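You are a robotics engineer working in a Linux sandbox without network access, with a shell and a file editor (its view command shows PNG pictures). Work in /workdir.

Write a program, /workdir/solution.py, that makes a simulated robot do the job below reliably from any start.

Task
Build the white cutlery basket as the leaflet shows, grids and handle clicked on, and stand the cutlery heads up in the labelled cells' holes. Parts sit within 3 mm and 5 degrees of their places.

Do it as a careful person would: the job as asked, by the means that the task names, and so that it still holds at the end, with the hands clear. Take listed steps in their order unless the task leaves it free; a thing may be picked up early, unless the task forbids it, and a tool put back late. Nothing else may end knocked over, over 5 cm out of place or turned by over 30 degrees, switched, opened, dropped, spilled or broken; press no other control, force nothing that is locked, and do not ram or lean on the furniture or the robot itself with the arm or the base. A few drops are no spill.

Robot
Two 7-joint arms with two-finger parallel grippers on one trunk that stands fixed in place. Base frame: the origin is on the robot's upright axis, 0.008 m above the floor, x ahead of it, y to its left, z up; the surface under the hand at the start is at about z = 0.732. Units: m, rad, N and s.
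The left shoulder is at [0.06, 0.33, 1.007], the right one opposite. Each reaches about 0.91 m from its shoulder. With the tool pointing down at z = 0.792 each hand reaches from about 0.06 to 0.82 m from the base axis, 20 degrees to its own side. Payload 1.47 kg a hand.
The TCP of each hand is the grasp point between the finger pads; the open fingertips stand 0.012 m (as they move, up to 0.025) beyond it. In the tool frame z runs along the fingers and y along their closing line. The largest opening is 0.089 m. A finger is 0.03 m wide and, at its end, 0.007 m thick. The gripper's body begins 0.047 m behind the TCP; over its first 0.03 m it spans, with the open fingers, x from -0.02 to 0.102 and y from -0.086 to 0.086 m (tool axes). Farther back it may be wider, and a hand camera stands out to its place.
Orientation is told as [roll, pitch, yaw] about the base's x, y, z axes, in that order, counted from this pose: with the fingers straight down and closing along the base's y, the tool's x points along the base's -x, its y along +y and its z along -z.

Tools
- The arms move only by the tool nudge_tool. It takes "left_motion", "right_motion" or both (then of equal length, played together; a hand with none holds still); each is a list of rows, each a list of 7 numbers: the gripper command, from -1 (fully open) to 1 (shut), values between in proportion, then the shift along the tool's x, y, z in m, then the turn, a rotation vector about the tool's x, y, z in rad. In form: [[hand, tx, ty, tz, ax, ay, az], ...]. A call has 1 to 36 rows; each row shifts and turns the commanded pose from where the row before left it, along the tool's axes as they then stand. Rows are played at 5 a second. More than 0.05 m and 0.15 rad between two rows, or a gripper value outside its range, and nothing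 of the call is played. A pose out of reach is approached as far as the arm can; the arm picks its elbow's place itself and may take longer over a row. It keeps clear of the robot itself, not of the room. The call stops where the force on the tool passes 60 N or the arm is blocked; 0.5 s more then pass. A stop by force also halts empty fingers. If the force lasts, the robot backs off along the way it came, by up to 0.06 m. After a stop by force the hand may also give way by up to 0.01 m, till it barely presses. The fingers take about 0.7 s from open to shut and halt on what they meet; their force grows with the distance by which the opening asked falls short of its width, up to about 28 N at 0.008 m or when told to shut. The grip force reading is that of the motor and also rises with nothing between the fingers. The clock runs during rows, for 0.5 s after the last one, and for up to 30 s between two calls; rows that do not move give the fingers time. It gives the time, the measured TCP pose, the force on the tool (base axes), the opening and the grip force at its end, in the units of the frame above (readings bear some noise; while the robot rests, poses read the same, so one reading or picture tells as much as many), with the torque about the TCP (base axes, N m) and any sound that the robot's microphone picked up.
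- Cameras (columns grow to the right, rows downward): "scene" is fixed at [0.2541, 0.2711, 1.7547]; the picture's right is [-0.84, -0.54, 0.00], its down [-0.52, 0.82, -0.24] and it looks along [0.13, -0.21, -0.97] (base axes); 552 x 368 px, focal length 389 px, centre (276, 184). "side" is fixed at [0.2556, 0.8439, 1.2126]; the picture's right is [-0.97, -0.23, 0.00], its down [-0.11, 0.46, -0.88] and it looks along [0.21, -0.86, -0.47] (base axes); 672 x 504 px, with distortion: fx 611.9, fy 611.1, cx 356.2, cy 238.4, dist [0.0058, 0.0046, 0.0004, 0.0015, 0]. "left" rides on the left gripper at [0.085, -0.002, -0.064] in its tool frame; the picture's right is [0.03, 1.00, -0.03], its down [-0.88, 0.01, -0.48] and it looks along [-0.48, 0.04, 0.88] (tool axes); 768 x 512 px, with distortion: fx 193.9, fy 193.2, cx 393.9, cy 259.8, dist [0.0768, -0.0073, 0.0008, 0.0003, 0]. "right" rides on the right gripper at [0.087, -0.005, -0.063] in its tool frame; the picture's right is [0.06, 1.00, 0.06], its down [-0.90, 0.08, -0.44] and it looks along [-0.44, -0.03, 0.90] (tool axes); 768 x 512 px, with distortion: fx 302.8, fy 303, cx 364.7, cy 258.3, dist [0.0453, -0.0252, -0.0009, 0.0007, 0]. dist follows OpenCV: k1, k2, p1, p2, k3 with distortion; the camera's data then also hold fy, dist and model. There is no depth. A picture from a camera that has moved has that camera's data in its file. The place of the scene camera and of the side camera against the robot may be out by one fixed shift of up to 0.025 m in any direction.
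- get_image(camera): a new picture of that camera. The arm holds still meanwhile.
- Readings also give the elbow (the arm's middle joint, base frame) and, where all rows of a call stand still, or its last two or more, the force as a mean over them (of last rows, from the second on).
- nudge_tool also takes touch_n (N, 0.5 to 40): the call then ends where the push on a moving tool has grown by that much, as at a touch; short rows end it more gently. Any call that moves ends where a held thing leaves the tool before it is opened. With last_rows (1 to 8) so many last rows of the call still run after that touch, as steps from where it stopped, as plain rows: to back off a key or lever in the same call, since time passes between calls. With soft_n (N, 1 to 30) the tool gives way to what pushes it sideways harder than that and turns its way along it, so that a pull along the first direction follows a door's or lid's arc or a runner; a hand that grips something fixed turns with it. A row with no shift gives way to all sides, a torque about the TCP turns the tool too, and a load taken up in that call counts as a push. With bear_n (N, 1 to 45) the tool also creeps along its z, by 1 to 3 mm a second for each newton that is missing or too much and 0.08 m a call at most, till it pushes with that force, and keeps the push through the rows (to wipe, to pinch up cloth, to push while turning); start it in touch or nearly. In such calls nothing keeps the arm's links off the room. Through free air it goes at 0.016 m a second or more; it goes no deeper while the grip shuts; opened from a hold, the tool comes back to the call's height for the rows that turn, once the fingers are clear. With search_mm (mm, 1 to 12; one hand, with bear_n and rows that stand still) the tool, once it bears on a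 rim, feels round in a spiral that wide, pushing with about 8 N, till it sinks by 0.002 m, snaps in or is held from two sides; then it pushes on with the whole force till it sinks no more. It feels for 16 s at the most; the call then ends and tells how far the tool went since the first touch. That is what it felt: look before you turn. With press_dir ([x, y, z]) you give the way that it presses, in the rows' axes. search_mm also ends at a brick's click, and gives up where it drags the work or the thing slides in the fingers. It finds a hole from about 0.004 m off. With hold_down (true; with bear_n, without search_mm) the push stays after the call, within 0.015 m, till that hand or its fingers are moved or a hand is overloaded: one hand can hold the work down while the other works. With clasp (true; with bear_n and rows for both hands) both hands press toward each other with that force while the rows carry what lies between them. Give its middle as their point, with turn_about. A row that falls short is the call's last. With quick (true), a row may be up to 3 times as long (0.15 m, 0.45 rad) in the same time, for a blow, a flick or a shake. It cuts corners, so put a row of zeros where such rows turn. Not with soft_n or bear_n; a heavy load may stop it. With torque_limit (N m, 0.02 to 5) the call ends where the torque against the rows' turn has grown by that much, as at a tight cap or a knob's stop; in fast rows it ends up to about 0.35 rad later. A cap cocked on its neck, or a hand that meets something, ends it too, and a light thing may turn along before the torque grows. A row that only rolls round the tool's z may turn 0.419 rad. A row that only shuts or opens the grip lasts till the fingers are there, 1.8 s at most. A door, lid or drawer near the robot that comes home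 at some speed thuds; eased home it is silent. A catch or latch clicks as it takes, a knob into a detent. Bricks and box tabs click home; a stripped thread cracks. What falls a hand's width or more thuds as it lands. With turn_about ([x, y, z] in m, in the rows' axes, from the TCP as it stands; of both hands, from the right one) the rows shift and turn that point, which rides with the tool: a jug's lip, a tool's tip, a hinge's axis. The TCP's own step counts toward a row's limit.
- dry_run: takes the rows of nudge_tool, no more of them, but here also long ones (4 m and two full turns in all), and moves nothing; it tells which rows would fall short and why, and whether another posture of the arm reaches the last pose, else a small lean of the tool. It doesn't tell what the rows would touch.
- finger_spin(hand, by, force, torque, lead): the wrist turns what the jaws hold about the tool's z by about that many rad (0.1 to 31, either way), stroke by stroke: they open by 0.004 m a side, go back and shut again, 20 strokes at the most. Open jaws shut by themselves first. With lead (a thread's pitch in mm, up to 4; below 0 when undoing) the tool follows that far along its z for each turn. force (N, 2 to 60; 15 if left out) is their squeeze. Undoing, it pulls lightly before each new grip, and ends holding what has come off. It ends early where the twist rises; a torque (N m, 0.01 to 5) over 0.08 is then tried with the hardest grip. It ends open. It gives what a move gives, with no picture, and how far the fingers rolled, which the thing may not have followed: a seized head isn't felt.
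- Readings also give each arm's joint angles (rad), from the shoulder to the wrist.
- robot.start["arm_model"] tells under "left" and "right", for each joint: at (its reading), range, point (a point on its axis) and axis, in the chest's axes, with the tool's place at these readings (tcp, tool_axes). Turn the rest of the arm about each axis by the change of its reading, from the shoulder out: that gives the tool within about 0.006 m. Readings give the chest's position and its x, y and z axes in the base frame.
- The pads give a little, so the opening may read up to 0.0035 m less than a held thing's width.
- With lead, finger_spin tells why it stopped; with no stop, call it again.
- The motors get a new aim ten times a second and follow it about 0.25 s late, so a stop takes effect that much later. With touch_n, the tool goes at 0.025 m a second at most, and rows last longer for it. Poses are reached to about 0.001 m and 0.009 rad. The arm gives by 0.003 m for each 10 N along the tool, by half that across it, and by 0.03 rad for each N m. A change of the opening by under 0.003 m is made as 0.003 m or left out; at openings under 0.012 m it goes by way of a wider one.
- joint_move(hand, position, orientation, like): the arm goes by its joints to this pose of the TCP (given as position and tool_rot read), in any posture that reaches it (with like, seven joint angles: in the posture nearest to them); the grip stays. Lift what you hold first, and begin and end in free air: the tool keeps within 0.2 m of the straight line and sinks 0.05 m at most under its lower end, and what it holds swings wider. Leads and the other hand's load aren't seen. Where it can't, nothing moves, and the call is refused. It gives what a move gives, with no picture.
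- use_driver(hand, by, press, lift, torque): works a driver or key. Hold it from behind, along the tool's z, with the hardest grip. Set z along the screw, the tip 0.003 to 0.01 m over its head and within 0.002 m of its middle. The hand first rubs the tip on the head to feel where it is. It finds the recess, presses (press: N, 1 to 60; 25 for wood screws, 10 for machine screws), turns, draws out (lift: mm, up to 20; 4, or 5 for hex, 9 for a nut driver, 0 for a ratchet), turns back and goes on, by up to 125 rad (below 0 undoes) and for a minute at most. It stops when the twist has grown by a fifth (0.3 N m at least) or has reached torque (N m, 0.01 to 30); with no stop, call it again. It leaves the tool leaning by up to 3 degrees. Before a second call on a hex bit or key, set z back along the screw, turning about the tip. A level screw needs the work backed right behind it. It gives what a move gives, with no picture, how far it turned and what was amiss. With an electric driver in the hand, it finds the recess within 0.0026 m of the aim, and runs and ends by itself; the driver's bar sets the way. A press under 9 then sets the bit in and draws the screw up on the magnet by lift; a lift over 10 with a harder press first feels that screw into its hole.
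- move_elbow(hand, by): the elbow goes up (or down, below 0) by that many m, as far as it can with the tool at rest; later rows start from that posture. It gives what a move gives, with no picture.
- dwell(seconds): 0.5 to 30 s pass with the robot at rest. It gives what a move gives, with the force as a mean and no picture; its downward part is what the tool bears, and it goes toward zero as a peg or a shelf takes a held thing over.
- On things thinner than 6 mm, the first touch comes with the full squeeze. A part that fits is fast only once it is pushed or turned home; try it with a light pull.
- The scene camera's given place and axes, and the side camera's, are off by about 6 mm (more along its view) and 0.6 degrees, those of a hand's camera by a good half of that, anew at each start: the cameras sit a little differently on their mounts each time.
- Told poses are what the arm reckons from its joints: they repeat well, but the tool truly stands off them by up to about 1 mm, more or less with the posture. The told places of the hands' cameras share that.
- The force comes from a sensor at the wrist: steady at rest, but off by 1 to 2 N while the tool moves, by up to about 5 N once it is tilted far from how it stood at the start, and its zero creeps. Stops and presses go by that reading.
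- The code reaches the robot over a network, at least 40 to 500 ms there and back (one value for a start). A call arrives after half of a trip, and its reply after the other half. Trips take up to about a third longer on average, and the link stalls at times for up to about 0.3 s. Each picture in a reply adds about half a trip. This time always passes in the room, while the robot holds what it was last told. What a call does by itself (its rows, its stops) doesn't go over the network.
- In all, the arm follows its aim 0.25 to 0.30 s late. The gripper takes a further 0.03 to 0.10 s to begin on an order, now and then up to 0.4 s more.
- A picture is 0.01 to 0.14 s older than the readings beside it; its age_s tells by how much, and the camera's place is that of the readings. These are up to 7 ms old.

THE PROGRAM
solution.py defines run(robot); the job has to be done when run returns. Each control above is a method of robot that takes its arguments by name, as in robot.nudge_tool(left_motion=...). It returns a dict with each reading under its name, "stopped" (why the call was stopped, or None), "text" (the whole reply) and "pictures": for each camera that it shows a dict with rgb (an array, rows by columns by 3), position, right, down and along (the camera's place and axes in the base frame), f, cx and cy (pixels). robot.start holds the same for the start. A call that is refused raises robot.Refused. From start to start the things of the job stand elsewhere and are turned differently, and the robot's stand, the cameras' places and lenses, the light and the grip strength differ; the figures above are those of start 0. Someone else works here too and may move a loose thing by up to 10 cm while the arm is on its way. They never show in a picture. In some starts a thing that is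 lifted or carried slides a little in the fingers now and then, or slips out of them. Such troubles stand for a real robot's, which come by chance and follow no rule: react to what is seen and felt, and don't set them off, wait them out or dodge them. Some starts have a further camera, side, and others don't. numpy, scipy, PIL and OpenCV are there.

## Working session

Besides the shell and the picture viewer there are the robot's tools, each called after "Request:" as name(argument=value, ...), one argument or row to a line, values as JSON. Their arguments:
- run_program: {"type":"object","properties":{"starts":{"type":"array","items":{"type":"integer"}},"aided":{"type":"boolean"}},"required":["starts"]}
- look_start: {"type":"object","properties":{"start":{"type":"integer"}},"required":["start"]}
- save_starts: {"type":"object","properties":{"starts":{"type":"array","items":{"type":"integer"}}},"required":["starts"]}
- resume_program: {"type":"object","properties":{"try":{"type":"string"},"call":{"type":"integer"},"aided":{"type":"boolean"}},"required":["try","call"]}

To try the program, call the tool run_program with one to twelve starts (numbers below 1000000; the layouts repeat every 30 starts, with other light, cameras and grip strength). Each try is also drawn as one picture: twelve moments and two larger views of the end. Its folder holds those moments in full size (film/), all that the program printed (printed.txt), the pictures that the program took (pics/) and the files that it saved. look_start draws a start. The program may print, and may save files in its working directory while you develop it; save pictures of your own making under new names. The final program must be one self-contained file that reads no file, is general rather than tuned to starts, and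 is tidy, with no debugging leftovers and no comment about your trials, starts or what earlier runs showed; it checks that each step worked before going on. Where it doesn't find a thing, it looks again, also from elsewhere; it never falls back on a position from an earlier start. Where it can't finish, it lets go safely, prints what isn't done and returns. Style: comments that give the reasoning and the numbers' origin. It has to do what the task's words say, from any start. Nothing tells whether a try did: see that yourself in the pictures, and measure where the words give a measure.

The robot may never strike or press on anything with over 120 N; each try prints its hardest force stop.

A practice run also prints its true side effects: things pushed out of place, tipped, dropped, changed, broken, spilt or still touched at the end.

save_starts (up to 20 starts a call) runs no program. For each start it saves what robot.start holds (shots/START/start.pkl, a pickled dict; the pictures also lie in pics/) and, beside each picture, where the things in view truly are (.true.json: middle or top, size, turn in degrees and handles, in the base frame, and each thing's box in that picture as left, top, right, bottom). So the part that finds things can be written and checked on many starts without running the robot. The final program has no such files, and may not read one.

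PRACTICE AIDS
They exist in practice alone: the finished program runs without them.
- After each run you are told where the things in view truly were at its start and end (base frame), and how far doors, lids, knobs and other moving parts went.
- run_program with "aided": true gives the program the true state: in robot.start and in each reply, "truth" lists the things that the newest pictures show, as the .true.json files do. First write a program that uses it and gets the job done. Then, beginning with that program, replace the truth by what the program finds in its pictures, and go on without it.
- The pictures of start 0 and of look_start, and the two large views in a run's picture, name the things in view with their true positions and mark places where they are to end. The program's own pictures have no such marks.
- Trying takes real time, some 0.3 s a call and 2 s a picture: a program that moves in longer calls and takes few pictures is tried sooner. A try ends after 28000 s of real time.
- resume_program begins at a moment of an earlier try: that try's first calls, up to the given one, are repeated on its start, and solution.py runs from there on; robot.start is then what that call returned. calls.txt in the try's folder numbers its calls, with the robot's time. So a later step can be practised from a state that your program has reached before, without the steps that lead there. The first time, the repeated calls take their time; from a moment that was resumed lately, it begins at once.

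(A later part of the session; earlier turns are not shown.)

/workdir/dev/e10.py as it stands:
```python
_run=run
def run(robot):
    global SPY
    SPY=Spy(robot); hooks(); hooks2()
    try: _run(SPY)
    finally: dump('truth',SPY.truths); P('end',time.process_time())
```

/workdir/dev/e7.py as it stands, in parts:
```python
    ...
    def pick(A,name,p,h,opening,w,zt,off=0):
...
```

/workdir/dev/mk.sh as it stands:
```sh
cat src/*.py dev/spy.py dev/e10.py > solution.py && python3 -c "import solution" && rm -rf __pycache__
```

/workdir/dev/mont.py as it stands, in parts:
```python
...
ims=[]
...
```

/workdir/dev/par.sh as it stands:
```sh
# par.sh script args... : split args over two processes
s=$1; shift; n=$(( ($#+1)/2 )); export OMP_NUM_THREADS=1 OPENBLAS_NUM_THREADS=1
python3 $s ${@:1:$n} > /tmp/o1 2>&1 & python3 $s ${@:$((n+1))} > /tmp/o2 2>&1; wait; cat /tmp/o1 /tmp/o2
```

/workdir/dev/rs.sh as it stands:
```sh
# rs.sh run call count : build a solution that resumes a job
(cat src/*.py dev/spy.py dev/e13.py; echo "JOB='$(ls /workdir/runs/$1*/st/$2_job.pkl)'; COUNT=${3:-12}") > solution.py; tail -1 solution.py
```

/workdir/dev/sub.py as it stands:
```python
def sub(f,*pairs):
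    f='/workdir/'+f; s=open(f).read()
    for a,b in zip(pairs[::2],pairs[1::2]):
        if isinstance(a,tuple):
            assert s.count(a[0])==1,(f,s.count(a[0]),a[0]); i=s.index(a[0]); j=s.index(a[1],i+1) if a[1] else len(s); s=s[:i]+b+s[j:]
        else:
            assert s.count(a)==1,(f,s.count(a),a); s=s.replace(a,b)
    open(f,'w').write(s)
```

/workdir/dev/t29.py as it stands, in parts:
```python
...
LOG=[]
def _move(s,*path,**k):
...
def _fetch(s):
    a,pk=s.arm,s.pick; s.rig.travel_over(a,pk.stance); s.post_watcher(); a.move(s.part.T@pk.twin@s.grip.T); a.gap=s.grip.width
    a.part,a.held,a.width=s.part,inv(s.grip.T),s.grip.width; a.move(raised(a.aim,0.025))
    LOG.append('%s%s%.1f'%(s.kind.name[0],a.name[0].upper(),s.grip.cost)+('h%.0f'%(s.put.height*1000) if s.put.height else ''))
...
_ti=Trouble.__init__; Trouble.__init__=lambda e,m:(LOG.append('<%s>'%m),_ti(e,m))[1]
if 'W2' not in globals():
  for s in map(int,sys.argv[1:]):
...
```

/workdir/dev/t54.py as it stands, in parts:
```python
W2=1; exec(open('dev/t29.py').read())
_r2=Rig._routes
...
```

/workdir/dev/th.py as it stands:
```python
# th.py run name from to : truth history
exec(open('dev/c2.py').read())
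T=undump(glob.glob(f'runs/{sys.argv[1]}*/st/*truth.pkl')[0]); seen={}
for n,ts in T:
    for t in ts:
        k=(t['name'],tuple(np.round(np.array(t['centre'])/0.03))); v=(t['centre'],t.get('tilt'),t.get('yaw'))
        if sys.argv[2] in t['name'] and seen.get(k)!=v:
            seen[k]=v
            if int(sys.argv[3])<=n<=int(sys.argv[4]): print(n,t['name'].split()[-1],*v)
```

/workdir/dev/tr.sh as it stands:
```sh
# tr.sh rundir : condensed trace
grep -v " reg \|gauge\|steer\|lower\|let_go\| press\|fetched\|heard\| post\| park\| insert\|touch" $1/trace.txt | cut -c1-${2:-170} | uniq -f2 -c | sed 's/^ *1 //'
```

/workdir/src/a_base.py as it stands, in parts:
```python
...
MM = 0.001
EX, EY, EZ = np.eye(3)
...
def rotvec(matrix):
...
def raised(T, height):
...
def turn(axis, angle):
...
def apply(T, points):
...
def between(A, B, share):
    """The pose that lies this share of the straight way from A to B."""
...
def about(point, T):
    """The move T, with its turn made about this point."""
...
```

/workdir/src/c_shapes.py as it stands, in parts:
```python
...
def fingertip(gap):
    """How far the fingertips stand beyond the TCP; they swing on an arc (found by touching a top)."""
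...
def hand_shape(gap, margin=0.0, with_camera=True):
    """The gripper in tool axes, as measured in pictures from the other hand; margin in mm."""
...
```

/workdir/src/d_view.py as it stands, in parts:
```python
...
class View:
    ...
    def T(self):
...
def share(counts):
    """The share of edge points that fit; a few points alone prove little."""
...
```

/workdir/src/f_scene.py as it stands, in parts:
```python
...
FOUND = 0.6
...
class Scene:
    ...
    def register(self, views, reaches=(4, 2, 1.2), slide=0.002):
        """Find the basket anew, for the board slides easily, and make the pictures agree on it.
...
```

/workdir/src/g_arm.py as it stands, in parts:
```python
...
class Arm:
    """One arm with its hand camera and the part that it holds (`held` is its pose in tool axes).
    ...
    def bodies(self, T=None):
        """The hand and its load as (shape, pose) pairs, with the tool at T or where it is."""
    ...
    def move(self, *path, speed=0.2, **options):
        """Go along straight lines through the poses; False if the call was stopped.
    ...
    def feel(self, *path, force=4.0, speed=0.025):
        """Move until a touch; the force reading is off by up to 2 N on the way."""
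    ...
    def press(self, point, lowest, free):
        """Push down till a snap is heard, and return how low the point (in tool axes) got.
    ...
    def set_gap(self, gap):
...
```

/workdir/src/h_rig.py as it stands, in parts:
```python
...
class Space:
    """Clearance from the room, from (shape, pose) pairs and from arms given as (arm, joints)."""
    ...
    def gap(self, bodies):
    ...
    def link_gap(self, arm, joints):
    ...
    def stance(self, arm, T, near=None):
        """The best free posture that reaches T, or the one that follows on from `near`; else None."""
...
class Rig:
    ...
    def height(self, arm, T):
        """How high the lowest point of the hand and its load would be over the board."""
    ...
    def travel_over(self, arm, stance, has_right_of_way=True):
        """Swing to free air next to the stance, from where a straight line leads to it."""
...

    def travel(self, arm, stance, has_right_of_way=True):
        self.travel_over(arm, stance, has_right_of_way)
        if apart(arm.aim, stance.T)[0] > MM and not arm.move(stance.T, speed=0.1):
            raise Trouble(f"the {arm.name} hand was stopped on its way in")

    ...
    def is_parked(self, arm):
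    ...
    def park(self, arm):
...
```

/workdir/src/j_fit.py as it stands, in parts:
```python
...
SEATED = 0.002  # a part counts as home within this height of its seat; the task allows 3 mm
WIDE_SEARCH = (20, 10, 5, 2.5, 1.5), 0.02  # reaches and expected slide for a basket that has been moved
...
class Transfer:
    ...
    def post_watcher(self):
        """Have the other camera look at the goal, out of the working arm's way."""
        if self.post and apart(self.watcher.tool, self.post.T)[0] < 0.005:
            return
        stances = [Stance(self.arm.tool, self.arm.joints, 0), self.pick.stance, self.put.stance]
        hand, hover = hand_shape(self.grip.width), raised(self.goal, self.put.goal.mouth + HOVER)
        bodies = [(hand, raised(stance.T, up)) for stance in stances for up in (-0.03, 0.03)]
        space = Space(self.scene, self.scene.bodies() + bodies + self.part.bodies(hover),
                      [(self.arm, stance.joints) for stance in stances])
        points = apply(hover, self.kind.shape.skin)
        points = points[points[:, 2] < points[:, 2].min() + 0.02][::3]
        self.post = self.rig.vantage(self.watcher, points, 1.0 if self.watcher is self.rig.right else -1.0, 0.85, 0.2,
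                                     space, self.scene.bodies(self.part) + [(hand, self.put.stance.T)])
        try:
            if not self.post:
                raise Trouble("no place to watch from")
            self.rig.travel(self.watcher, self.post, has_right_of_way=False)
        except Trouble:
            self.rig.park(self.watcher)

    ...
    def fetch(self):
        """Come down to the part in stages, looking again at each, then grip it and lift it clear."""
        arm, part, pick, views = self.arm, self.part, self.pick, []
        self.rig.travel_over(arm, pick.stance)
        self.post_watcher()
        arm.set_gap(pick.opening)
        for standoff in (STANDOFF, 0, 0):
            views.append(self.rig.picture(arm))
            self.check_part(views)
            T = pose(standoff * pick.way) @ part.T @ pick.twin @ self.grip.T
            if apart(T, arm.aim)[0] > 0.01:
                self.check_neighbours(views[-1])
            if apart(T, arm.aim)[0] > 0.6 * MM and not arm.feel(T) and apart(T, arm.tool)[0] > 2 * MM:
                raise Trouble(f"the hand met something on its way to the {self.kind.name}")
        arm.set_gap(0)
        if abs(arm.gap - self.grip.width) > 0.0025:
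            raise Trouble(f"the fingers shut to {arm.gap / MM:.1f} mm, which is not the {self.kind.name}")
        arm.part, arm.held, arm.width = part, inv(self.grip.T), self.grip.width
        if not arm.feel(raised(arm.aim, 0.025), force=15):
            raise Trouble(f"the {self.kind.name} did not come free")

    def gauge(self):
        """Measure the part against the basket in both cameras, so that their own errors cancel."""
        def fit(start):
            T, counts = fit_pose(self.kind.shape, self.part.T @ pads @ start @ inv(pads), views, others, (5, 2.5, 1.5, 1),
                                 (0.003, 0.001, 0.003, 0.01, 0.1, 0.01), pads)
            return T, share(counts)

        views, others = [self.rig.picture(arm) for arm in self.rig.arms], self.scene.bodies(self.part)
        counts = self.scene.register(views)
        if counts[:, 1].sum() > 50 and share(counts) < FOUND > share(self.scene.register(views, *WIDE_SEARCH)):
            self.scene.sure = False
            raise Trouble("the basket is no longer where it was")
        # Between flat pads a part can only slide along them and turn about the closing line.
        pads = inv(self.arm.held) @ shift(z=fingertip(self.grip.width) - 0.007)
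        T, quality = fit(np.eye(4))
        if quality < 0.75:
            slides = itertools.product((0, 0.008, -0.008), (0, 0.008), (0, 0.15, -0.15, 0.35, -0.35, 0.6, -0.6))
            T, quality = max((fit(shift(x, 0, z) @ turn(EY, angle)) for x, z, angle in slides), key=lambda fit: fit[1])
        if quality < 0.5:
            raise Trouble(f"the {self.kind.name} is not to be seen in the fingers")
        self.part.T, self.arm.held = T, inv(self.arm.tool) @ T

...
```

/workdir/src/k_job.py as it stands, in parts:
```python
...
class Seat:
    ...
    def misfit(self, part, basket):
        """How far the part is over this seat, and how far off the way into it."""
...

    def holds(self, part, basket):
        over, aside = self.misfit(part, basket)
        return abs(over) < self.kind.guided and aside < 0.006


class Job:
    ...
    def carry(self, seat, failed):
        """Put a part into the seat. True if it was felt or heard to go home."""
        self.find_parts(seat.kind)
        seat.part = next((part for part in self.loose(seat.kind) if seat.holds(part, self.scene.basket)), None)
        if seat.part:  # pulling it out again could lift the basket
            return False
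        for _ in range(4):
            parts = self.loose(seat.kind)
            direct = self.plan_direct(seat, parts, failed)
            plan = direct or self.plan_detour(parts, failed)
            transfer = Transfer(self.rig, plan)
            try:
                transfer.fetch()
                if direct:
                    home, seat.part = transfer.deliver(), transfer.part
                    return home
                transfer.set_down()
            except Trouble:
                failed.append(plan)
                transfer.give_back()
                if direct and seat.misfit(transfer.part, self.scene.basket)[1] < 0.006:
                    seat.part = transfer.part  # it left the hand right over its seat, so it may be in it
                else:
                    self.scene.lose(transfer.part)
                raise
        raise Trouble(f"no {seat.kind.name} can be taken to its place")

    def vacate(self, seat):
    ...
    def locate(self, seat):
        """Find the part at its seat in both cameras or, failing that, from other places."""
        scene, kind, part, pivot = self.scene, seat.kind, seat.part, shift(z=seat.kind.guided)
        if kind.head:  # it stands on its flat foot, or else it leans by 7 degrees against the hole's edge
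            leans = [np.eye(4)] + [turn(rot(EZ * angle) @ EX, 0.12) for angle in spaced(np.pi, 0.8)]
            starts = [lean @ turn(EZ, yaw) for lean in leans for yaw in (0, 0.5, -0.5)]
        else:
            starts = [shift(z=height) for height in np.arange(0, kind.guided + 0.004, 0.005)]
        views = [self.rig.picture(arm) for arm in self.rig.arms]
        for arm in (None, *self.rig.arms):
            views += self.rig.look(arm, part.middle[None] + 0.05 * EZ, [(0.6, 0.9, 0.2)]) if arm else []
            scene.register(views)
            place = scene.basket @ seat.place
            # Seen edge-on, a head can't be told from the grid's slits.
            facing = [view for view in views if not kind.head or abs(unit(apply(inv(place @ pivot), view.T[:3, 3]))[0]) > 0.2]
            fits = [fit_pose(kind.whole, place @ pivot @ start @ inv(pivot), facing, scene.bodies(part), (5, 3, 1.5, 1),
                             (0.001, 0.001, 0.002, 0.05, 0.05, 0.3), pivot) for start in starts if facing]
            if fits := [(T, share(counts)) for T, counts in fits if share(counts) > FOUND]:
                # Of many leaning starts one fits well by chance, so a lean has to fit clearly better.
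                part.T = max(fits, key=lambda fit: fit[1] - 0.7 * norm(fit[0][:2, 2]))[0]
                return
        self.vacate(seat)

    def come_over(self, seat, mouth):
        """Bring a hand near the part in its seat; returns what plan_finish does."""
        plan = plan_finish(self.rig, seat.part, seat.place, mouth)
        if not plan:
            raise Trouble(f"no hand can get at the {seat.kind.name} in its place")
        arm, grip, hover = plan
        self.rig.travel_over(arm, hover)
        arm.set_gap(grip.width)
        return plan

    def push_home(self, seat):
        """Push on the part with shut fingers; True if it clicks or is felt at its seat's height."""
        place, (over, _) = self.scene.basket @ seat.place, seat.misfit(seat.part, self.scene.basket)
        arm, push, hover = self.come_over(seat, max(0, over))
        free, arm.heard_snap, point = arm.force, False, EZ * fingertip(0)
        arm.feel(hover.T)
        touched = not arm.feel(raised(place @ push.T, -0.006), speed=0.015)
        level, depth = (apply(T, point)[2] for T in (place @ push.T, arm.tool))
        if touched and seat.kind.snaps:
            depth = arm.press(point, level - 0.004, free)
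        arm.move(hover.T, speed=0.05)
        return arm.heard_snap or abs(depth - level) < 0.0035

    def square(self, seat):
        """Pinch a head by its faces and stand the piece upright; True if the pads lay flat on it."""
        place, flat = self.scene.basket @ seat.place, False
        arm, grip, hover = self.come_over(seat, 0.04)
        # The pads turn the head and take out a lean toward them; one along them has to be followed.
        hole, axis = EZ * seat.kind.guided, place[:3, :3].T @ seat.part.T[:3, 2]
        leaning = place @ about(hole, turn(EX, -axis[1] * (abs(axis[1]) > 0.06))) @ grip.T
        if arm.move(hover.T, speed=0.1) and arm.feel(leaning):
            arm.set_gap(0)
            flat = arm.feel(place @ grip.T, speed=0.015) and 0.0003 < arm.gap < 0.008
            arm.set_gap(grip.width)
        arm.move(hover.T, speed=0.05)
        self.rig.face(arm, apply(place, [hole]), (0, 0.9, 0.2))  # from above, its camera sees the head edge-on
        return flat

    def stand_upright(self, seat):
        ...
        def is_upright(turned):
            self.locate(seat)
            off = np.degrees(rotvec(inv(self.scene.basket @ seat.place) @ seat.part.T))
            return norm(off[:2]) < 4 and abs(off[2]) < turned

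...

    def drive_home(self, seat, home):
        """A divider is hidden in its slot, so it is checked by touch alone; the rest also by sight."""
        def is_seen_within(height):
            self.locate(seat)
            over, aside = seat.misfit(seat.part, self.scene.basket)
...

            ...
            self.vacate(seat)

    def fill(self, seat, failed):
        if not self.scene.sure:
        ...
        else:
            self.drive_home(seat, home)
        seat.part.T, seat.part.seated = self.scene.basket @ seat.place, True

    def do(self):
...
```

```bash
cd /workdir && awk '$1>=109 && $1<=152' runs/033_start14/trace.txt | cut -c1-220; sed -n '120,124p;145,152p' runs/033_start14/calls.txt | tr '\n' ';'; python3 dev/th.py 033_start14 'teal grid' 118 156 | cut -c1-200 | tail -14; bash dev/tr.sh runs/033_start22 170 | grep -B3 -A6 "TROUBLE"
```

```text
109 205s  let_go [0.23 0.26 0.7 ] r[ 0.  -0.1 -0.1] F[-0.3  0.2  0.1] gap14.1 
109 205s  insert [0.23 0.26 0.7 ] r[ 0.  -0.1 -0.1] F[-0.3  0.2  0.1] gap14.1 True
109 205s PLAN grid left cost 0.0 at [-30.2 329.9   0.3] tilt0 yaw96 open 79.35 to [ 0.  84.1 74.7] tilt0 yaw-170 h 0.0 cpu 0.23
114 214s  post True [ 97. 153. 191.] cpu 0.24
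122 228s fetched gap 51.3/51.3 t 93:142 [ 0.3  0.1 -0.1]; t 95:147 ; t 94:97 ; t 97:175 [-0.  -0.2 -0.2]; t 93:90 ; t 84:74 ; t 97:197 [-0.   0.1 -0.4];
123 230s !! nudge_tool {'stopped': 'stopped in row 5 (left hand): the held thing left the tool; the commanded pose is now the measured one'}
123 230s TROUBLE the grid left the left hand teal 84:74; teal 95:142/97:175/97:197;
136 245s search 4 {'grid': 1} -> 12 cpu 1.39
136 245s PLAN grid left cost 0.0 at [-30.2 328.1   0.3] tilt0 yaw97 open 79.35 to [ 0.  84.1 74.7] tilt0 yaw10 h 0.0 cpu 0.15
140 256s  post True [ -96. -150.  191.] cpu 0.21
148 269s fetched gap 51.3/51.3 t 89:143 [-0.8  0.2 -0.1]; t 91:51 ; t 92:77 ; t 97:175 [ 0.  -0.1 -0.2]; t 77:17 ; t 86:30 ; t 97:197 [ 0.1 -0.1 -0.6];
150 275s !! joint_move {'stopped': 'stopped (left hand): the held thing left the tool; the commanded pose is now the measured one', 'heard': 'thud', 'stopped (left hand)': 'the held thing left the tool; the commanded pos
150 275s !! posture differs [ 0.42  0.43  0.01  1.65 -0.01  1.06  2.18] [-0.035, 0.375, 0.344, 1.717, -0.105, 1.087, -0.202]
151 276s TROUBLE the grid left the left hand teal 86:30; teal 89:143/95:175/97:197;
120 224.0 s get_image;121 226.0 s nudge_tool;122 228.2 s nudge_tool;123 229.8 s nudge_tool;124 231.6 s nudge_tool;145 264.5 s nudge_tool;146 264.6 s get_image;147 266.6 s nudge_tool;148 268.9 s nudge_tool;149 271.1 s nudge_tool;150 275.0 s joint_move;151 276.1 s dwell;152 278.2 s nudge_tool;122 grid [0.598, 0.282, 0.795] 0 6.0
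123 grid [0.598, 0.281, 0.77] 0 7.0
148 grid [0.598, 0.281, 0.794] 0 7.0
149 grid [0.598, 0.281, 0.925] 0 7.0
150 grid [0.601, 0.188, 0.785] 21 148.0
142 311s PLAN grid left cost 0.0 at [-23.  368.6  -0.4] tilt0 yaw157 open 79.41 to [-0.   0.  74.8] tilt0 yaw172 h 0.0 cpu 0.2
172 380s locate grid [ 0.   0.  -0.6] [-0.6  0.2  0.1] 96:165/91:128 ('true', 0, 0) cpu 0.24
172 380s PLAN grid left cost 0.3 at [-100.1  104.6    0. ] tilt0 yaw-165 open 67.41 to [ -0.  -84.2  74.8] tilt0 yaw172 h 0.0 cpu 0.22
180 398s TROUBLE the grid is no longer where it was teal 94:120/0:169; teal 2:169;
194 424s search 4 {'grid': 1} -> 12 cpu 1.53
194 424s PLAN grid left cost 1.23 at [-88.8  10.5   0.4] tilt1 yaw20 open 67.41 to [ -0.  -84.2  74.8] tilt0 yaw172 h 0.0 cpu 1.67
214 467s TROUBLE the basket is no longer where it was
265 574s search 3 {'grid': 1} -> 12 cpu 1.12
265 574s PLAN grid left cost 0.0 at [-124.5   -0.7    0.4] tilt1 yaw-8 open 79.41 to [  0.  -84.2  74.8] tilt0 yaw172 h 0.0 cpu 0.13
296 646s locate grid [ 0.3 -0.6 -0. ] [-0.3 -0.3 -0.1] 93:143/84:154 ('true', 0, 0) cpu 0.24
296 646s PLAN handle left cost 0.0 at [ 50.7 269.5   0.3] tilt0 yaw50 open 39.36 to [32.7  0.  45.6] tilt0 yaw-8 h 0.0 cpu 0.13
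326 709s locate handle [0.1 0.1 1. ] [ 0.1 -0.3  0.3] 88:83/93:85 ('true', 0, 0) cpu 0.42
326 709s  finish left 0.0 43.84 cpu 0.06
```

```bash
cd /workdir && awk '$1>=194 && $1<=216' runs/033_start22/trace.txt | cut -c1-200; python3 dev/mont.py v/a.png 2 0.8 runs/033_start22/im/213_left.png runs/033_start22/im/214_right.png
```

```text
194 424s search 4 {'grid': 1} -> 12 cpu 1.53
194 424s PLAN grid left cost 1.23 at [-88.8  10.5   0.4] tilt1 yaw20 open 67.41 to [ -0.  -84.2  74.8] tilt0 yaw172 h 0.0 cpu 1.67
198 436s  post True [ 17. 226. 231.] cpu 0.4
205 450s fetched gap 51.1/51.4 t 93:140 [-1.   1.1 -0. ]; b 87:33 ; r 65:24 ; t 88:151 [-0.1  0.2 -0.1]; b 81:22 ; r 57:12 ; t 83:151 [ 0.1 -0.  -0.5];
211 464s  reg 58:83/69:11 [-0.1  -0.88 -0.1 ] [0.1 0.1 0.1] [-0.1 -0.  -0.1]
211 464s gauge [-0.39 -2.26 24.12] r[-0.1  0.8 -0.3] F[-0.1 -0.3 -0.1] gap51.1 slid [-1.1  0.3  1.9] [ 1.  -0.2 -0. ] 91:135/60:24 1 cpu 0.21
212 467s  steer [-0.02  0.3  14.87] r[0.  0.2 0.2] F[-0.2 -0.7 -0.1] gap51.1 
214 467s  reg 51:103/34:15 [0. 0. 0.] [0. 0. 0.] [0. 0. 0.]
214 467s  reg 50:105/35:16 [0. 0. 0.] [0. 0. 0.] [0. 0. 0.]
214 467s TROUBLE the basket is no longer where it was
```

View /workdir/v/a.png

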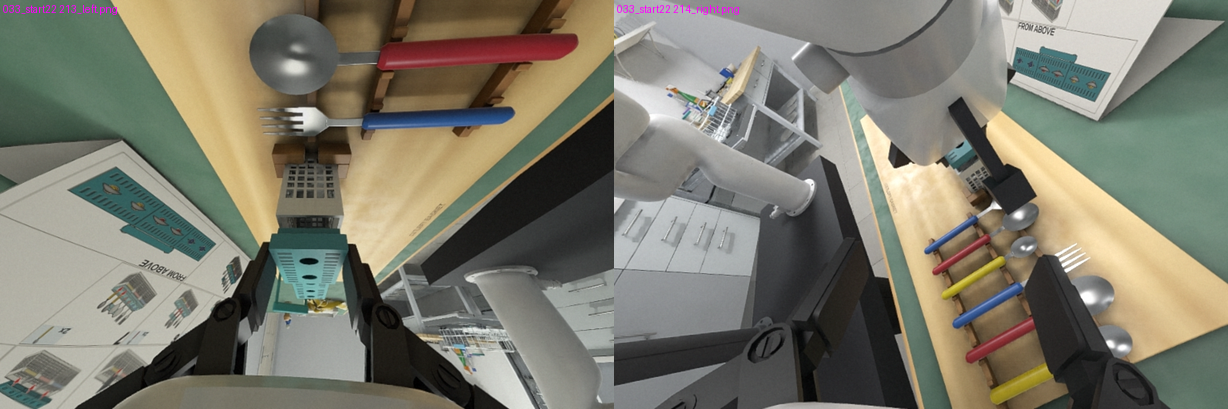

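```bash
cd /workdir && cat > /tmp/e.py <<'EOF'
from sub import sub
sub('src/k_job.py',
"for yaw in (0, 0.5, -0.5)]","for yaw in (0, 0.5, -0.5, 1, -1, 1.5)]",
"        self.rig.travel_over(arm, hover)\n","        self.rig.make_room(arm, hover, self.scene.basket @ seat.place @ grip.T, grip.width)\n        self.rig.travel_over(arm, hover)\n",
("        place, flat = self.scene","        arm.move(hover.T, speed=0.05)\n        self.rig.face"),
'''        place, flat = self.scene.basket @ seat.place, False
        arm, grip, hover = self.come_over(seat, 0.04)
        # The pads turn the head and take out a lean toward them; one along them has to be followed.
        hole, (_, lean, _), turned = EZ * seat.kind.guided, seat.part.T[:3, 2] @ place[:3, :3], seat.askew(self.scene.basket)[2]
        leaning = place @ about(hole, turn(EX, -lean * (abs(lean) > 0.06))) @ grip.T
        if arm.move(hover.T, speed=0.1) and arm.feel(leaning):
            arm.set_gap(0)
            # A head that is turned by 60 degrees or more jams between the pads; then the wrist helps.
            twist = -0.3 * np.sign(turned) * (arm.gap > 0.012)
            flat = arm.feel(place @ turn(EZ, twist) @ grip.T, speed=0.015) and 0.0003 < arm.gap < 0.008
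            arm.set_gap(grip.width)
''',
"            off = np.degrees(rotvec(inv(self.scene.basket @ seat.place) @ seat.part.T))\n","            off = seat.askew(self.scene.basket)\n",
"        for _ in range(4):\n            flat = False","        for _ in range(6):\n            flat = False",
"    def holds(self, part, basket):",'''    def askew(self, basket):
        """How the part is turned against this seat, as a rotation vector in degrees."""
        return np.degrees(rotvec(inv(basket @ self.place) @ self.part.T))

    def holds(self, part, basket):''',
('        """Push on the part with shut fingers;','    def square'),
'''        """Push on the part with shut fingers; True if it clicks or, for a divider, is felt at its seat's height."""
        place, (over, _) = self.scene.basket @ seat.place, seat.misfit(seat.part, self.scene.basket)
        arm, push, hover = self.come_over(seat, max(0, over))
        free, arm.heard_snap, point = arm.force, False, EZ * fingertip(0)
        arm.feel(hover.T)
        touched = not arm.feel(raised(place @ push.T, -0.006), speed=0.015)
        level, depth = (apply(T, point)[2] for T in (place @ push.T, arm.tool))
        if touched and seat.kind.snaps:
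            arm.press(point, level - 0.004, free)
        arm.move(hover.T, speed=0.05)
        return arm.heard_snap if seat.kind.snaps else abs(depth - level) < 0.0035

''',
("    def drive_home","    def fill"),
'''    def click_home(self, seat, clicked):
        """See that the part is in its place, and push on it till it has been heard to click."""
        def check_within(height):
            self.locate(seat)
            over, aside = seat.misfit(seat.part, self.scene.basket)
            if over > height or aside > 0.004:
                self.vacate(seat)

        for _ in range(3):
            if not clicked:
                check_within(seat.kind.guided + MM)
                clicked = self.push_home(seat)
        check_within(SEATED)
        if not clicked:
            self.flaws.append(f"a {seat.kind.name} is in its place but was not heard to click")

''',
"        else:\n            self.drive_home(seat, home)\n",
'''        elif seat.kind.snaps:
            self.click_home(seat, home)
        elif not home and not self.push_home(seat):  # a divider is hidden in its slot, so only touch tells
            self.vacate(seat)
''')
sub('src/h_rig.py',
"    def travel(self, arm, stance,",
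'''    def make_room(self, arm, stance, T, gap):
        """Park the other arm if it is near this hand's way from the stance to T."""
        other = self.other(arm)
        space = Space(None, other.bodies(), [(other, other.joints)])
        hands = [(hand_shape(gap), between(stance.T, T, share)) for share in (0, 0.5, 1)]
        if min(space.gap(hands), space.link_gap(arm, stance.joints)) < 0.02 and not self.is_parked(other):
            self.park(other)

    def travel(self, arm, stance,''')
sub('src/j_fit.py',
"        self.rig.travel_over(arm, pick.stance)\n","        self.rig.make_room(arm, pick.stance, part.T @ pick.twin @ self.grip.T, pick.opening)\n        self.rig.travel_over(arm, pick.stance)\n",
"for stance in stances for up in (-0.03, 0.03)]\n","for stance in stances for up in (-0.03, 0.03)]\n        bodies.append((hand, raised(self.goal @ self.grip.T, self.put.height)))\n",
"        if counts[:, 1].sum() > 50 and share(counts) < FOUND > share(self.scene.register(views, *WIDE_SEARCH)):\n",
"        if counts[:, 1].sum() > 50 and share(counts) < FOUND and share(self.scene.register(views, *WIDE_SEARCH)) < 0.45:\n")
EOF
PYTHONPATH=dev python3 /tmp/e.py; sed -i 's/a,pk=s.arm,s.pick; s.rig.travel_over/a,pk=s.arm,s.pick; s.rig.make_room(a,pk.stance,s.part.T@pk.twin@s.grip.T,pk.opening); s.rig.travel_over/' dev/t29.py
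cat > dev/t56.py <<'EOF'
# offline: min clearance between the arms along all straight moves and swings
W2=1; exec(open('dev/t29.py').read())
def chk(s,T,q):
    o=RIG[0].other(s); sp=Space(None,o.bodies(),[(o,o.joints)]); sp.room=lambda p:0*p[...,0]+1
    g=min(sp.gap(s.bodies(T)),sp.link_gap(s,q)+0.01)
    if g<0.008: LOG.append('NEAR%.0f%s'%(g*1000,[f.name for f in traceback.extract_stack()[-6:-2]]))
def mv(s,*path,**k):
    r=_move(s,*path,**k); chk(s,s.tool,s.joints); return r
Arm.move=mv
_w=world; RIG=[0]
def world(s):
    r=_w(s); RIG[0]=r[0]; return r
Job.click_home=lambda j,seat,c:j.push_home(seat)
exec(open('dev/t29.py').read().split("if 'W2' not in globals():")[1].replace('\n  ','\n'))
EOF
bash dev/par.sh dev/t56.py 14 6 22 17 1 20 28 29 9 5 2>&1 | cut -c1-600
```

```text
14 0.68 dL0.2 dL0.6h7 gL0.0 gR0.0 gL0.9 hL0.6 via fR0.1h39 via fR0.0h39 sR0.0h43 sR0.0h39 tR0.0h39 tR0.1h41 [67] 62s
6 0.55 dL0.0 dL0.0 gL0.0 gL0.0 gL1.2 hL0.0 fR0.0h39 fR0.0h39 sR0.0h41 sR0.1h39 tR0.0h41 tR0.2h41 NEAR7['make_room', 'park', 'travel', 'travel_over'] [60] 43s
22 0.49 dL0.0 dL0.0 gL0.0 gL0.0 gL0.3 hL0.0 fR0.0h39 fR0.0h39 sR0.0h43 sR0.0h43 tR0.1h39 tR1.5h55 [62] 38s
17 0.45 dL0.0 dL0.0 gL0.0 gL0.0 gL0.6 hL0.0 fR0.0h43 fR0.0h43 sR0.2h39 sR0.1h39 tR0.2h43 tR0.2h39 [63] 59s
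1 0.69 dL0.2 dL0.4 gL0.0 gL0.3 gL0.6 hL0.6 fR0.0h37 fR0.1h39 sR0.0h37 sR0.0h37 tR0.1h39 tR0.2h37 [65] 49s
20 0.66 dL0.0 dL0.2 gL0.0 gL0.0 gL1.2 hL0.4 fR0.0h39 fR0.0h39 sR0.1h39 sR0.0h39 tR0.0h39 tR0.0h41 [57] 43s
28 0.51 dL0.0 dL0.0 gL0.0 gL0.3 gL0.9 hL0.0 fR0.0h37 fR0.0h37 sR0.2h39 sR0.0h45 tR0.0h37 tR0.2h45 [61] 45s
29 0.44 dL0.0 dL0.0 gL0.0 gL0.6 gL0.0 hL0.0 fR0.1h39 fR0.2h39 sR0.0h43 sR0.0h39 tR0.0h39 tR0.1h39 [62] 51s
9 0.74 dL0.2 dL0.4 gL0.0 gL0.6 gL0.9 hL0.8 fR0.0h39 fR0.0h39 sR0.0h39 sR0.0h39 tR4.0h7 <no hand can get at the teaspoon in its place> tR4.0h7 <no hand can get at the teaspoon in its place> [56] 68s
5 0.69 dL0.2 dL0.2 gL0.3 gL0.3 gL0.6 hL1.0 fR0.0h39 fR0.0h39 sR0.0h39 sR0.0h39 tR0.1h39 tR0.2h39 [63] 47s
```

```bash
cd /workdir && cat dev/e13.py; bash dev/rs.sh 033_start20 469 1
```

```text
def run(robot):
    global SPY
    SPY=Spy(robot); hooks(); hooks2(); j=undump(JOB); SPY.n=int(os.path.basename(JOB)[:3])
    for a,b in zip(j.scene.kinds,kit(j.scene.unit/MM)): a.__dict__=b.__dict__
    try:
        for seat in [s for s in j.seats if not (s.part and s.part.seated)][:COUNT]: persist(functools.partial(j.fill,seat,[]),8)
    except Trouble as e: print('STOP',e)
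    finally: dump('truth',SPY.truths); P('end')
    j.clear_hands()
JOB='/workdir/runs/033_start20/st/469_job.pkl'; COUNT=1
```

Request:
resume_program(
  try="033_start20",
  call=469,
  aided=true,
)

```text
start 20: the program ran to its end; ended at 1086 s after 76 calls; force stops 0; side effects: none; picture: runs/034_start20/film.png
truly, at the start (base frame, m): grey divider middle [0.599, 0.248, 0.798], turned -84.0 degrees; grey divider middle [0.604, 0.204, 0.798], turned -84.0 degrees; blue fork middle [0.63, -0.146, 0.776], turned -84.0 degrees; blue fork middle [0.642, -0.258, 0.776], turned -84.0 degrees; red spoon middle [0.644, -0.295, 0.776], turned -84.0 degrees; red spoon middle [0.632, -0.184, 0.776], turned -84.0 degrees; yellow teaspoon middle [0.621, -0.223, 0.776], turned -84.0 degrees; yellow teaspoon middle [0.633, -0.334, 0.776], turned -84.0 degrees; teal grid middle [0.445, 0.387, 0.768], turned 26.0 degrees; teal grid middle [0.469, 0.217, 0.768], turned 37.0 degrees; teal grid middle [0.605, 0.313, 0.768], turned -74.0 degrees; teal handle middle [0.691, 0.317, 0.809], turned -21.0 degrees; white cutlery basket middle [0.67, 0.032, 0.801], turned -84.0 degrees; cutlery basket board middle [0.624, 0.027, 0.764], turned -84.0 degrees
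truly, at the end (base frame, m): grey divider middle [0.668, -0.013, 0.802], turned 96.0 degrees; grey divider middle [0.659, 0.074, 0.802], turned 96.0 degrees; blue fork middle [0.652, 0.139, 0.858], turned -83.0 degrees; blue fork middle [0.656, 0.096, 0.858], turned -83.0 degrees; red spoon middle [0.666, 0.011, 0.856], turned -84.0 degrees; red spoon middle [0.661, 0.052, 0.856], turned -83.0 degrees; yellow teaspoon middle [0.671, -0.035, 0.84], turned -84.0 degrees; yellow teaspoon middle [0.674, -0.075, 0.84], turned -84.0 degrees; teal grid middle [0.663, 0.031, 0.845], turned -84.0 degrees; teal grid middle [0.654, 0.118, 0.845], turned -84.0 degrees; teal grid middle [0.673, -0.056, 0.845], turned 96.0 degrees; teal handle middle [0.697, 0.035, 0.858], turned -84.0 degrees
```

```bash
cd /workdir && bash dev/tr.sh $(ls -d runs/034*) 170
```

```text
469 0s  finish right 0.21 45.45 cpu 0.17
469 0s PLAN teaspoon right cost 0.7 at [-149.6 -359.8   18.1] tilt90 yaw-174 open 27.57 to [   0.  -108.6    3.8] tilt0 yaw-174 h 39.0 cpu 4.18
500 995s locate teaspoon [ 0.5  0.6 -1. ] [ 0.9 -1.2 67.6] 85:47/79:52 ('true', 0, 68) cpu 1.83
500 995s  finish right 0.21 45.45 cpu 0.16
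516 1036s square False [24.8]
518 1036s locate teaspoon [ 0.9  0.7 -1.3] [ 1.5 -1.3 51.1] 81:46/77:45 ('true', 0, 50) cpu 1.8
518 1036s  finish right 0.21 45.45 cpu 0.16
534 1068s square True [5.7]
536 1068s locate teaspoon [-0.5  1.2 -1.2] [-0.5 -1.9 -1. ] 80:43/85:47 ('true', 0, 0) cpu 1.92
536 1068s end
```

```bash
cd /workdir && bash dev/mk.sh
```

```text
(no output)
```

Request:
run_program(
  starts=[28,29,9,1,15,44],
  aided=true,
)

```text
start 28: the program ran to its end; ended at 1092 s after 555 calls; force stops 0; side effects: none; picture: runs/035_start28/film.png
truly, at the start (base frame, m): grey divider middle [0.455, 0.247, 0.788], turned -85.0 degrees; grey divider middle [0.458, 0.204, 0.788], turned -85.0 degrees; blue fork middle [0.476, -0.127, 0.767], turned -85.0 degrees; blue fork middle [0.485, -0.233, 0.767], turned -85.0 degrees; red spoon middle [0.487, -0.268, 0.767], turned -85.0 degrees; red spoon middle [0.477, -0.162, 0.767], turned -85.0 degrees; yellow teaspoon middle [0.466, -0.199, 0.767], turned -85.0 degrees; yellow teaspoon middle [0.476, -0.305, 0.767], turned -85.0 degrees; teal grid middle [0.285, 0.405, 0.755], turned 135.0 degrees; teal grid middle [0.382, 0.161, 0.759], turned 101.0 degrees; teal grid middle [0.479, 0.31, 0.759], turned 95.0 degrees; teal handle middle [0.559, 0.311, 0.798], turned -113.0 degrees; white cutlery basket middle [0.518, 0.041, 0.79], turned -85.0 degrees; cutlery basket board middle [0.474, 0.037, 0.755], turned -85.0 degrees; basket leaflet middle [0.772, 0.04, 0.872], turned -83.0 degrees
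truly, at the end (base frame, m): grey divider middle [0.515, 0.0, 0.791], turned 95.0 degrees; grey divider middle [0.507, 0.082, 0.791], turned 95.0 degrees; blue fork middle [0.503, 0.143, 0.844], turned -85.0 degrees; blue fork middle [0.506, 0.104, 0.844], turned -85.0 degrees; red spoon middle [0.513, 0.021, 0.842], turned -85.0 degrees; red spoon middle [0.509, 0.061, 0.842], turned -85.0 degrees; yellow teaspoon middle [0.519, -0.062, 0.828], turned -85.0 degrees; yellow teaspoon middle [0.517, -0.022, 0.828], turned -85.0 degrees; teal grid middle [0.511, 0.041, 0.832], turned 95.0 degrees; teal grid middle [0.504, 0.123, 0.832], turned -85.0 degrees; teal grid middle [0.519, -0.041, 0.832], turned 95.0 degrees; teal handle middle [0.543, 0.044, 0.844], turned -85.0 degrees; white cutlery basket middle [0.518, 0.041, 0.79], turned -85.0 degrees
The basket is built and the cutlery stands in it.

start 29: the program ran to its end; ended at 996 s after 514 calls; force stops 0; side effects: none; picture: runs/035_start29/film.png
truly, at the start (base frame, m): grey divider middle [0.396, 0.224, 0.794], turned -88.0 degrees; grey divider middle [0.397, 0.181, 0.794], turned -88.0 degrees; blue fork middle [0.396, -0.164, 0.773], turned -88.0 degrees; blue fork middle [0.4, -0.274, 0.773], turned -88.0 degrees; red spoon middle [0.399, -0.311, 0.773], turned -88.0 degrees; red spoon middle [0.395, -0.2, 0.773], turned -88.0 degrees; yellow teaspoon middle [0.382, -0.238, 0.773], turned -88.0 degrees; yellow teaspoon middle [0.385, -0.348, 0.773], turned -88.0 degrees; teal grid middle [0.265, 0.365, 0.764], turned -132.0 degrees; teal grid middle [0.261, 0.016, 0.764], turned 106.0 degrees; teal grid middle [0.423, 0.293, 0.764], turned 135.0 degrees; teal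 handle middle [0.511, 0.257, 0.805], turned -66.0 degrees; white cutlery basket middle [0.449, 0.007, 0.797], turned -88.0 degrees; cutlery basket board middle [0.403, 0.006, 0.76], turned -88.0 degrees; basket leaflet middle [0.721, -0.011, 0.877], turned -100.0 degrees
truly, at the end (base frame, m): grey divider middle [0.443, -0.036, 0.798], turned -88.0 degrees; grey divider middle [0.44, 0.05, 0.798], turned 92.0 degrees; blue fork middle [0.439, 0.113, 0.853], turned -88.0 degrees; blue fork middle [0.44, 0.073, 0.853], turned -88.0 degrees; red spoon middle [0.44, 0.027, 0.851], turned -88.0 degrees; red spoon middle [0.443, -0.012, 0.851], turned -88.0 degrees; yellow teaspoon middle [0.444, -0.099, 0.836], turned -88.0 degrees; yellow teaspoon middle [0.443, -0.059, 0.836], turned -88.0 degrees; teal grid middle [0.442, 0.007, 0.841], turned 92.0 degrees; teal grid middle [0.445, -0.078, 0.841], turned -88.0 degrees; teal grid middle [0.439, 0.093, 0.841], turned 92.0 degrees; teal handle middle [0.475, 0.008, 0.853], turned -88.0 degrees; white cutlery basket middle [0.449, 0.007, 0.797], turned -88.0 degrees; cutlery basket board middle [0.403, 0.006, 0.76], turned -88.0 degrees
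The basket is built and the cutlery stands in it.

start 9: the program ran to its end; ended at 1011 s after 586 calls; force stops 0; side effects: none; picture: runs/035_start9/film.png
truly, at the start (base frame, m): grey divider middle [0.648, 0.264, 0.794], turned -64.0 degrees; grey divider middle [0.663, 0.242, 0.794], turned -79.0 degrees; blue fork middle [0.718, -0.106, 0.772], turned -79.0 degrees; blue fork middle [0.74, -0.217, 0.772], turned -79.0 degrees; red spoon middle [0.745, -0.254, 0.772], turned -79.0 degrees; red spoon middle [0.724, -0.144, 0.772], turned -79.0 degrees; yellow teaspoon middle [0.716, -0.184, 0.772], turned -79.0 degrees; yellow teaspoon middle [0.73, -0.296, 0.772], turned -79.0 degrees; teal grid middle [0.509, 0.426, 0.762], turned 167.0 degrees; teal grid middle [0.557, 0.081, 0.763], turned 107.0 degrees; teal grid middle [0.662, 0.437, 0.763], turned 152.0 degrees; teal handle middle [0.74, 0.378, 0.805], turned -120.0 degrees
truly, at the end (base frame, m): grey divider middle [0.753, 0.049, 0.858], turned -78.0 degrees; grey divider middle [0.729, 0.116, 0.798], turned -79.0 degrees; blue fork middle [0.718, -0.106, 0.772], turned -79.0 degrees; blue fork middle [0.74, -0.217, 0.772], turned -79.0 degrees; red spoon middle [0.745, -0.254, 0.772], turned -79.0 degrees; red spoon middle [0.724, -0.144, 0.772], turned -79.0 degrees; yellow teaspoon middle [0.716, -0.184, 0.772], turned -79.0 degrees; yellow teaspoon middle [0.73, -0.296, 0.772], turned -79.0 degrees; teal grid middle [0.509, 0.426, 0.762], turned 167.0 degrees; teal grid middle [0.557, 0.081, 0.763], turned 107.0 degrees; teal grid middle [0.662, 0.437, 0.763], turned 152.0 degrees; teal handle middle [0.74, 0.378, 0.805], turned -120.0 degrees
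Trying again: the divider left the left hand.
Trying again: no divider was found.
Trying again: no divider was found.
Trying again: no divider was found.
Trying again: the divider is no longer where it was.
Trying again: no divider was found.
Trying again: no divider was found.
Not done: the divider is no longer where it was; not fitted: divider, grid, grid, grid, handle, fork, fork, spoon, spoon, teaspoon, teaspoon.

start 1: the program ran to its end; ended at 1072 s after 538 calls; force stops 0; side effects: none; picture: runs/035_start1/film.png
truly, at the start (base frame, m): grey divider middle [0.627, 0.205, 0.792], turned -83.0 degrees; grey divider middle [0.632, 0.163, 0.792], turned -83.0 degrees; blue fork middle [0.662, -0.167, 0.771], turned -83.0 degrees; blue fork middle [0.676, -0.272, 0.771], turned -83.0 degrees; red spoon middle [0.679, -0.308, 0.771], turned -83.0 degrees; red spoon middle [0.665, -0.202, 0.771], turned -83.0 degrees; yellow teaspoon middle [0.655, -0.239, 0.771], turned -83.0 degrees; yellow teaspoon middle [0.669, -0.345, 0.771], turned -83.0 degrees; teal grid middle [0.512, 0.038, 0.763], turned 85.0 degrees; teal grid middle [0.468, 0.248, 0.762], turned -173.0 degrees; teal grid middle [0.606, 0.281, 0.763], turned -169.0 degrees; teal handle middle [0.717, 0.25, 0.802], turned 149.0 degrees; white cutlery basket middle [0.698, 0.002, 0.794], turned -83.0 degrees; cutlery basket board middle [0.654, -0.004, 0.759], turned -83.0 degrees
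truly, at the end (base frame, m): grey divider middle [0.696, -0.04, 0.795], turned -83.0 degrees; grey divider middle [0.686, 0.042, 0.795], turned -83.0 degrees; blue fork middle [0.683, 0.062, 0.848], turned -82.0 degrees; blue fork middle [0.678, 0.102, 0.848], turned -82.0 degrees; red spoon middle [0.687, 0.02, 0.846], turned -82.0 degrees; red spoon middle [0.694, -0.019, 0.846], turned -82.0 degrees; yellow teaspoon middle [0.699, -0.063, 0.832], turned -83.0 degrees; yellow teaspoon middle [0.703, -0.1, 0.832], turned -82.0 degrees; teal grid middle [0.691, 0.001, 0.837], turned -83.0 degrees; teal grid middle [0.702, -0.08, 0.837], turned -83.0 degrees; teal grid middle [0.68, 0.083, 0.837], turned 98.0 degrees; teal handle middle [0.723, 0.005, 0.848], turned 97.0 degrees
The basket is built and the cutlery stands in it.

start 15: the program ran to its end; ended at 1128 s after 523 calls; force stops 0; side effects: none; picture: runs/035_start15/film.png
truly, at the start (base frame, m): grey divider middle [0.53, 0.212, 0.789], turned -95.0 degrees; grey divider middle [0.526, 0.17, 0.789], turned -95.0 degrees; blue fork middle [0.484, -0.161, 0.768], turned -95.0 degrees; blue fork middle [0.474, -0.267, 0.768], turned -95.0 degrees; red spoon middle [0.469, -0.302, 0.768], turned -95.0 degrees; red spoon middle [0.479, -0.196, 0.768], turned -95.0 degrees; yellow teaspoon middle [0.452, -0.229, 0.768], turned -96.0 degrees; yellow teaspoon middle [0.452, -0.336, 0.768], turned -95.0 degrees; teal grid middle [0.371, 0.258, 0.756], turned -91.0 degrees; teal grid middle [0.381, 0.157, 0.76], turned -59.0 degrees; teal grid middle [0.554, 0.31, 0.76], turned -69.0 degrees; teal handle middle [0.641, 0.229, 0.8], turned -163.0 degrees; white cutlery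 basket middle [0.555, -0.003, 0.791], turned -95.0 degrees; cutlery basket board middle [0.511, 0.001, 0.756], turned -95.0 degrees
truly, at the end (base frame, m): grey divider middle [0.545, -0.044, 0.793], turned -95.0 degrees; grey divider middle [0.552, 0.039, 0.793], turned 84.0 degrees; blue fork middle [0.558, 0.099, 0.845], turned -95.0 degrees; blue fork middle [0.556, 0.061, 0.845], turned -95.0 degrees; red spoon middle [0.547, -0.023, 0.844], turned -95.0 degrees; red spoon middle [0.55, 0.017, 0.844], turned -95.0 degrees; yellow teaspoon middle [0.54, -0.105, 0.829], turned -95.0 degrees; yellow teaspoon middle [0.542, -0.066, 0.829], turned -95.0 degrees; teal grid middle [0.541, -0.085, 0.834], turned 85.0 degrees; teal grid middle [0.549, -0.003, 0.834], turned -95.0 degrees; teal grid middle [0.556, 0.08, 0.834], turned 85.0 degrees; teal handle middle [0.58, -0.006, 0.845], turned -95.0 degrees; white cutlery basket middle [0.556, -0.003, 0.791], turned -95.0 degrees; cutlery basket board middle [0.511, 0.001, 0.756], turned -95.0 degrees
The basket is built and the cutlery stands in it.

start 44: the program ran to its end; ended at 1320 s after 650 calls; force stops 0; side effects: none; picture: runs/035_start44/film.png
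truly, at the start (base frame, m): grey divider middle [0.609, 0.168, 0.799], turned -80.0 degrees; grey divider middle [0.617, 0.126, 0.799], turned -80.0 degrees; blue fork middle [0.662, -0.21, 0.778], turned -80.0 degrees; blue fork middle [0.681, -0.317, 0.778], turned -80.0 degrees; red spoon middle [0.685, -0.352, 0.778], turned -80.0 degrees; red spoon middle [0.666, -0.246, 0.778], turned -80.0 degrees; yellow teaspoon middle [0.658, -0.284, 0.778], turned -80.0 degrees; yellow teaspoon middle [0.677, -0.39, 0.778], turned -80.0 degrees; teal grid middle [0.503, 0.01, 0.77], turned -91.0 degrees; teal grid middle [0.444, 0.267, 0.77], turned -26.0 degrees; teal grid middle [0.598, 0.283, 0.77], turned 6.0 degrees; teal handle middle [0.716, 0.218, 0.81], turned -71.0 degrees; cutlery basket board middle [0.646, -0.044, 0.766], turned -80.0 degrees; white cutlery basket middle [0.691, -0.036, 0.801], turned -80.0 degrees
truly, at the end (base frame, m): grey divider middle [0.676, 0.005, 0.803], turned 100.0 degrees; grey divider middle [0.69, -0.078, 0.803], turned -80.0 degrees; blue fork middle [0.667, 0.067, 0.857], turned -84.0 degrees; blue fork middle [0.672, 0.027, 0.857], turned -85.0 degrees; red spoon middle [0.68, -0.016, 0.855], turned -79.0 degrees; red spoon middle [0.687, -0.057, 0.855], turned -80.0 degrees; yellow teaspoon middle [0.701, -0.138, 0.84], turned -80.0 degrees; yellow teaspoon middle [0.694, -0.099, 0.84], turned -81.0 degrees; teal grid middle [0.683, -0.037, 0.845], turned -80.0 degrees; teal grid middle [0.698, -0.119, 0.845], turned 99.0 degrees; teal grid middle [0.669, 0.046, 0.845], turned -80.0 degrees; teal handle middle [0.715, -0.031, 0.857], turned -80.0 degrees
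Trying again: the divider left the left hand.
The basket is built and the cutlery stands in it.
```

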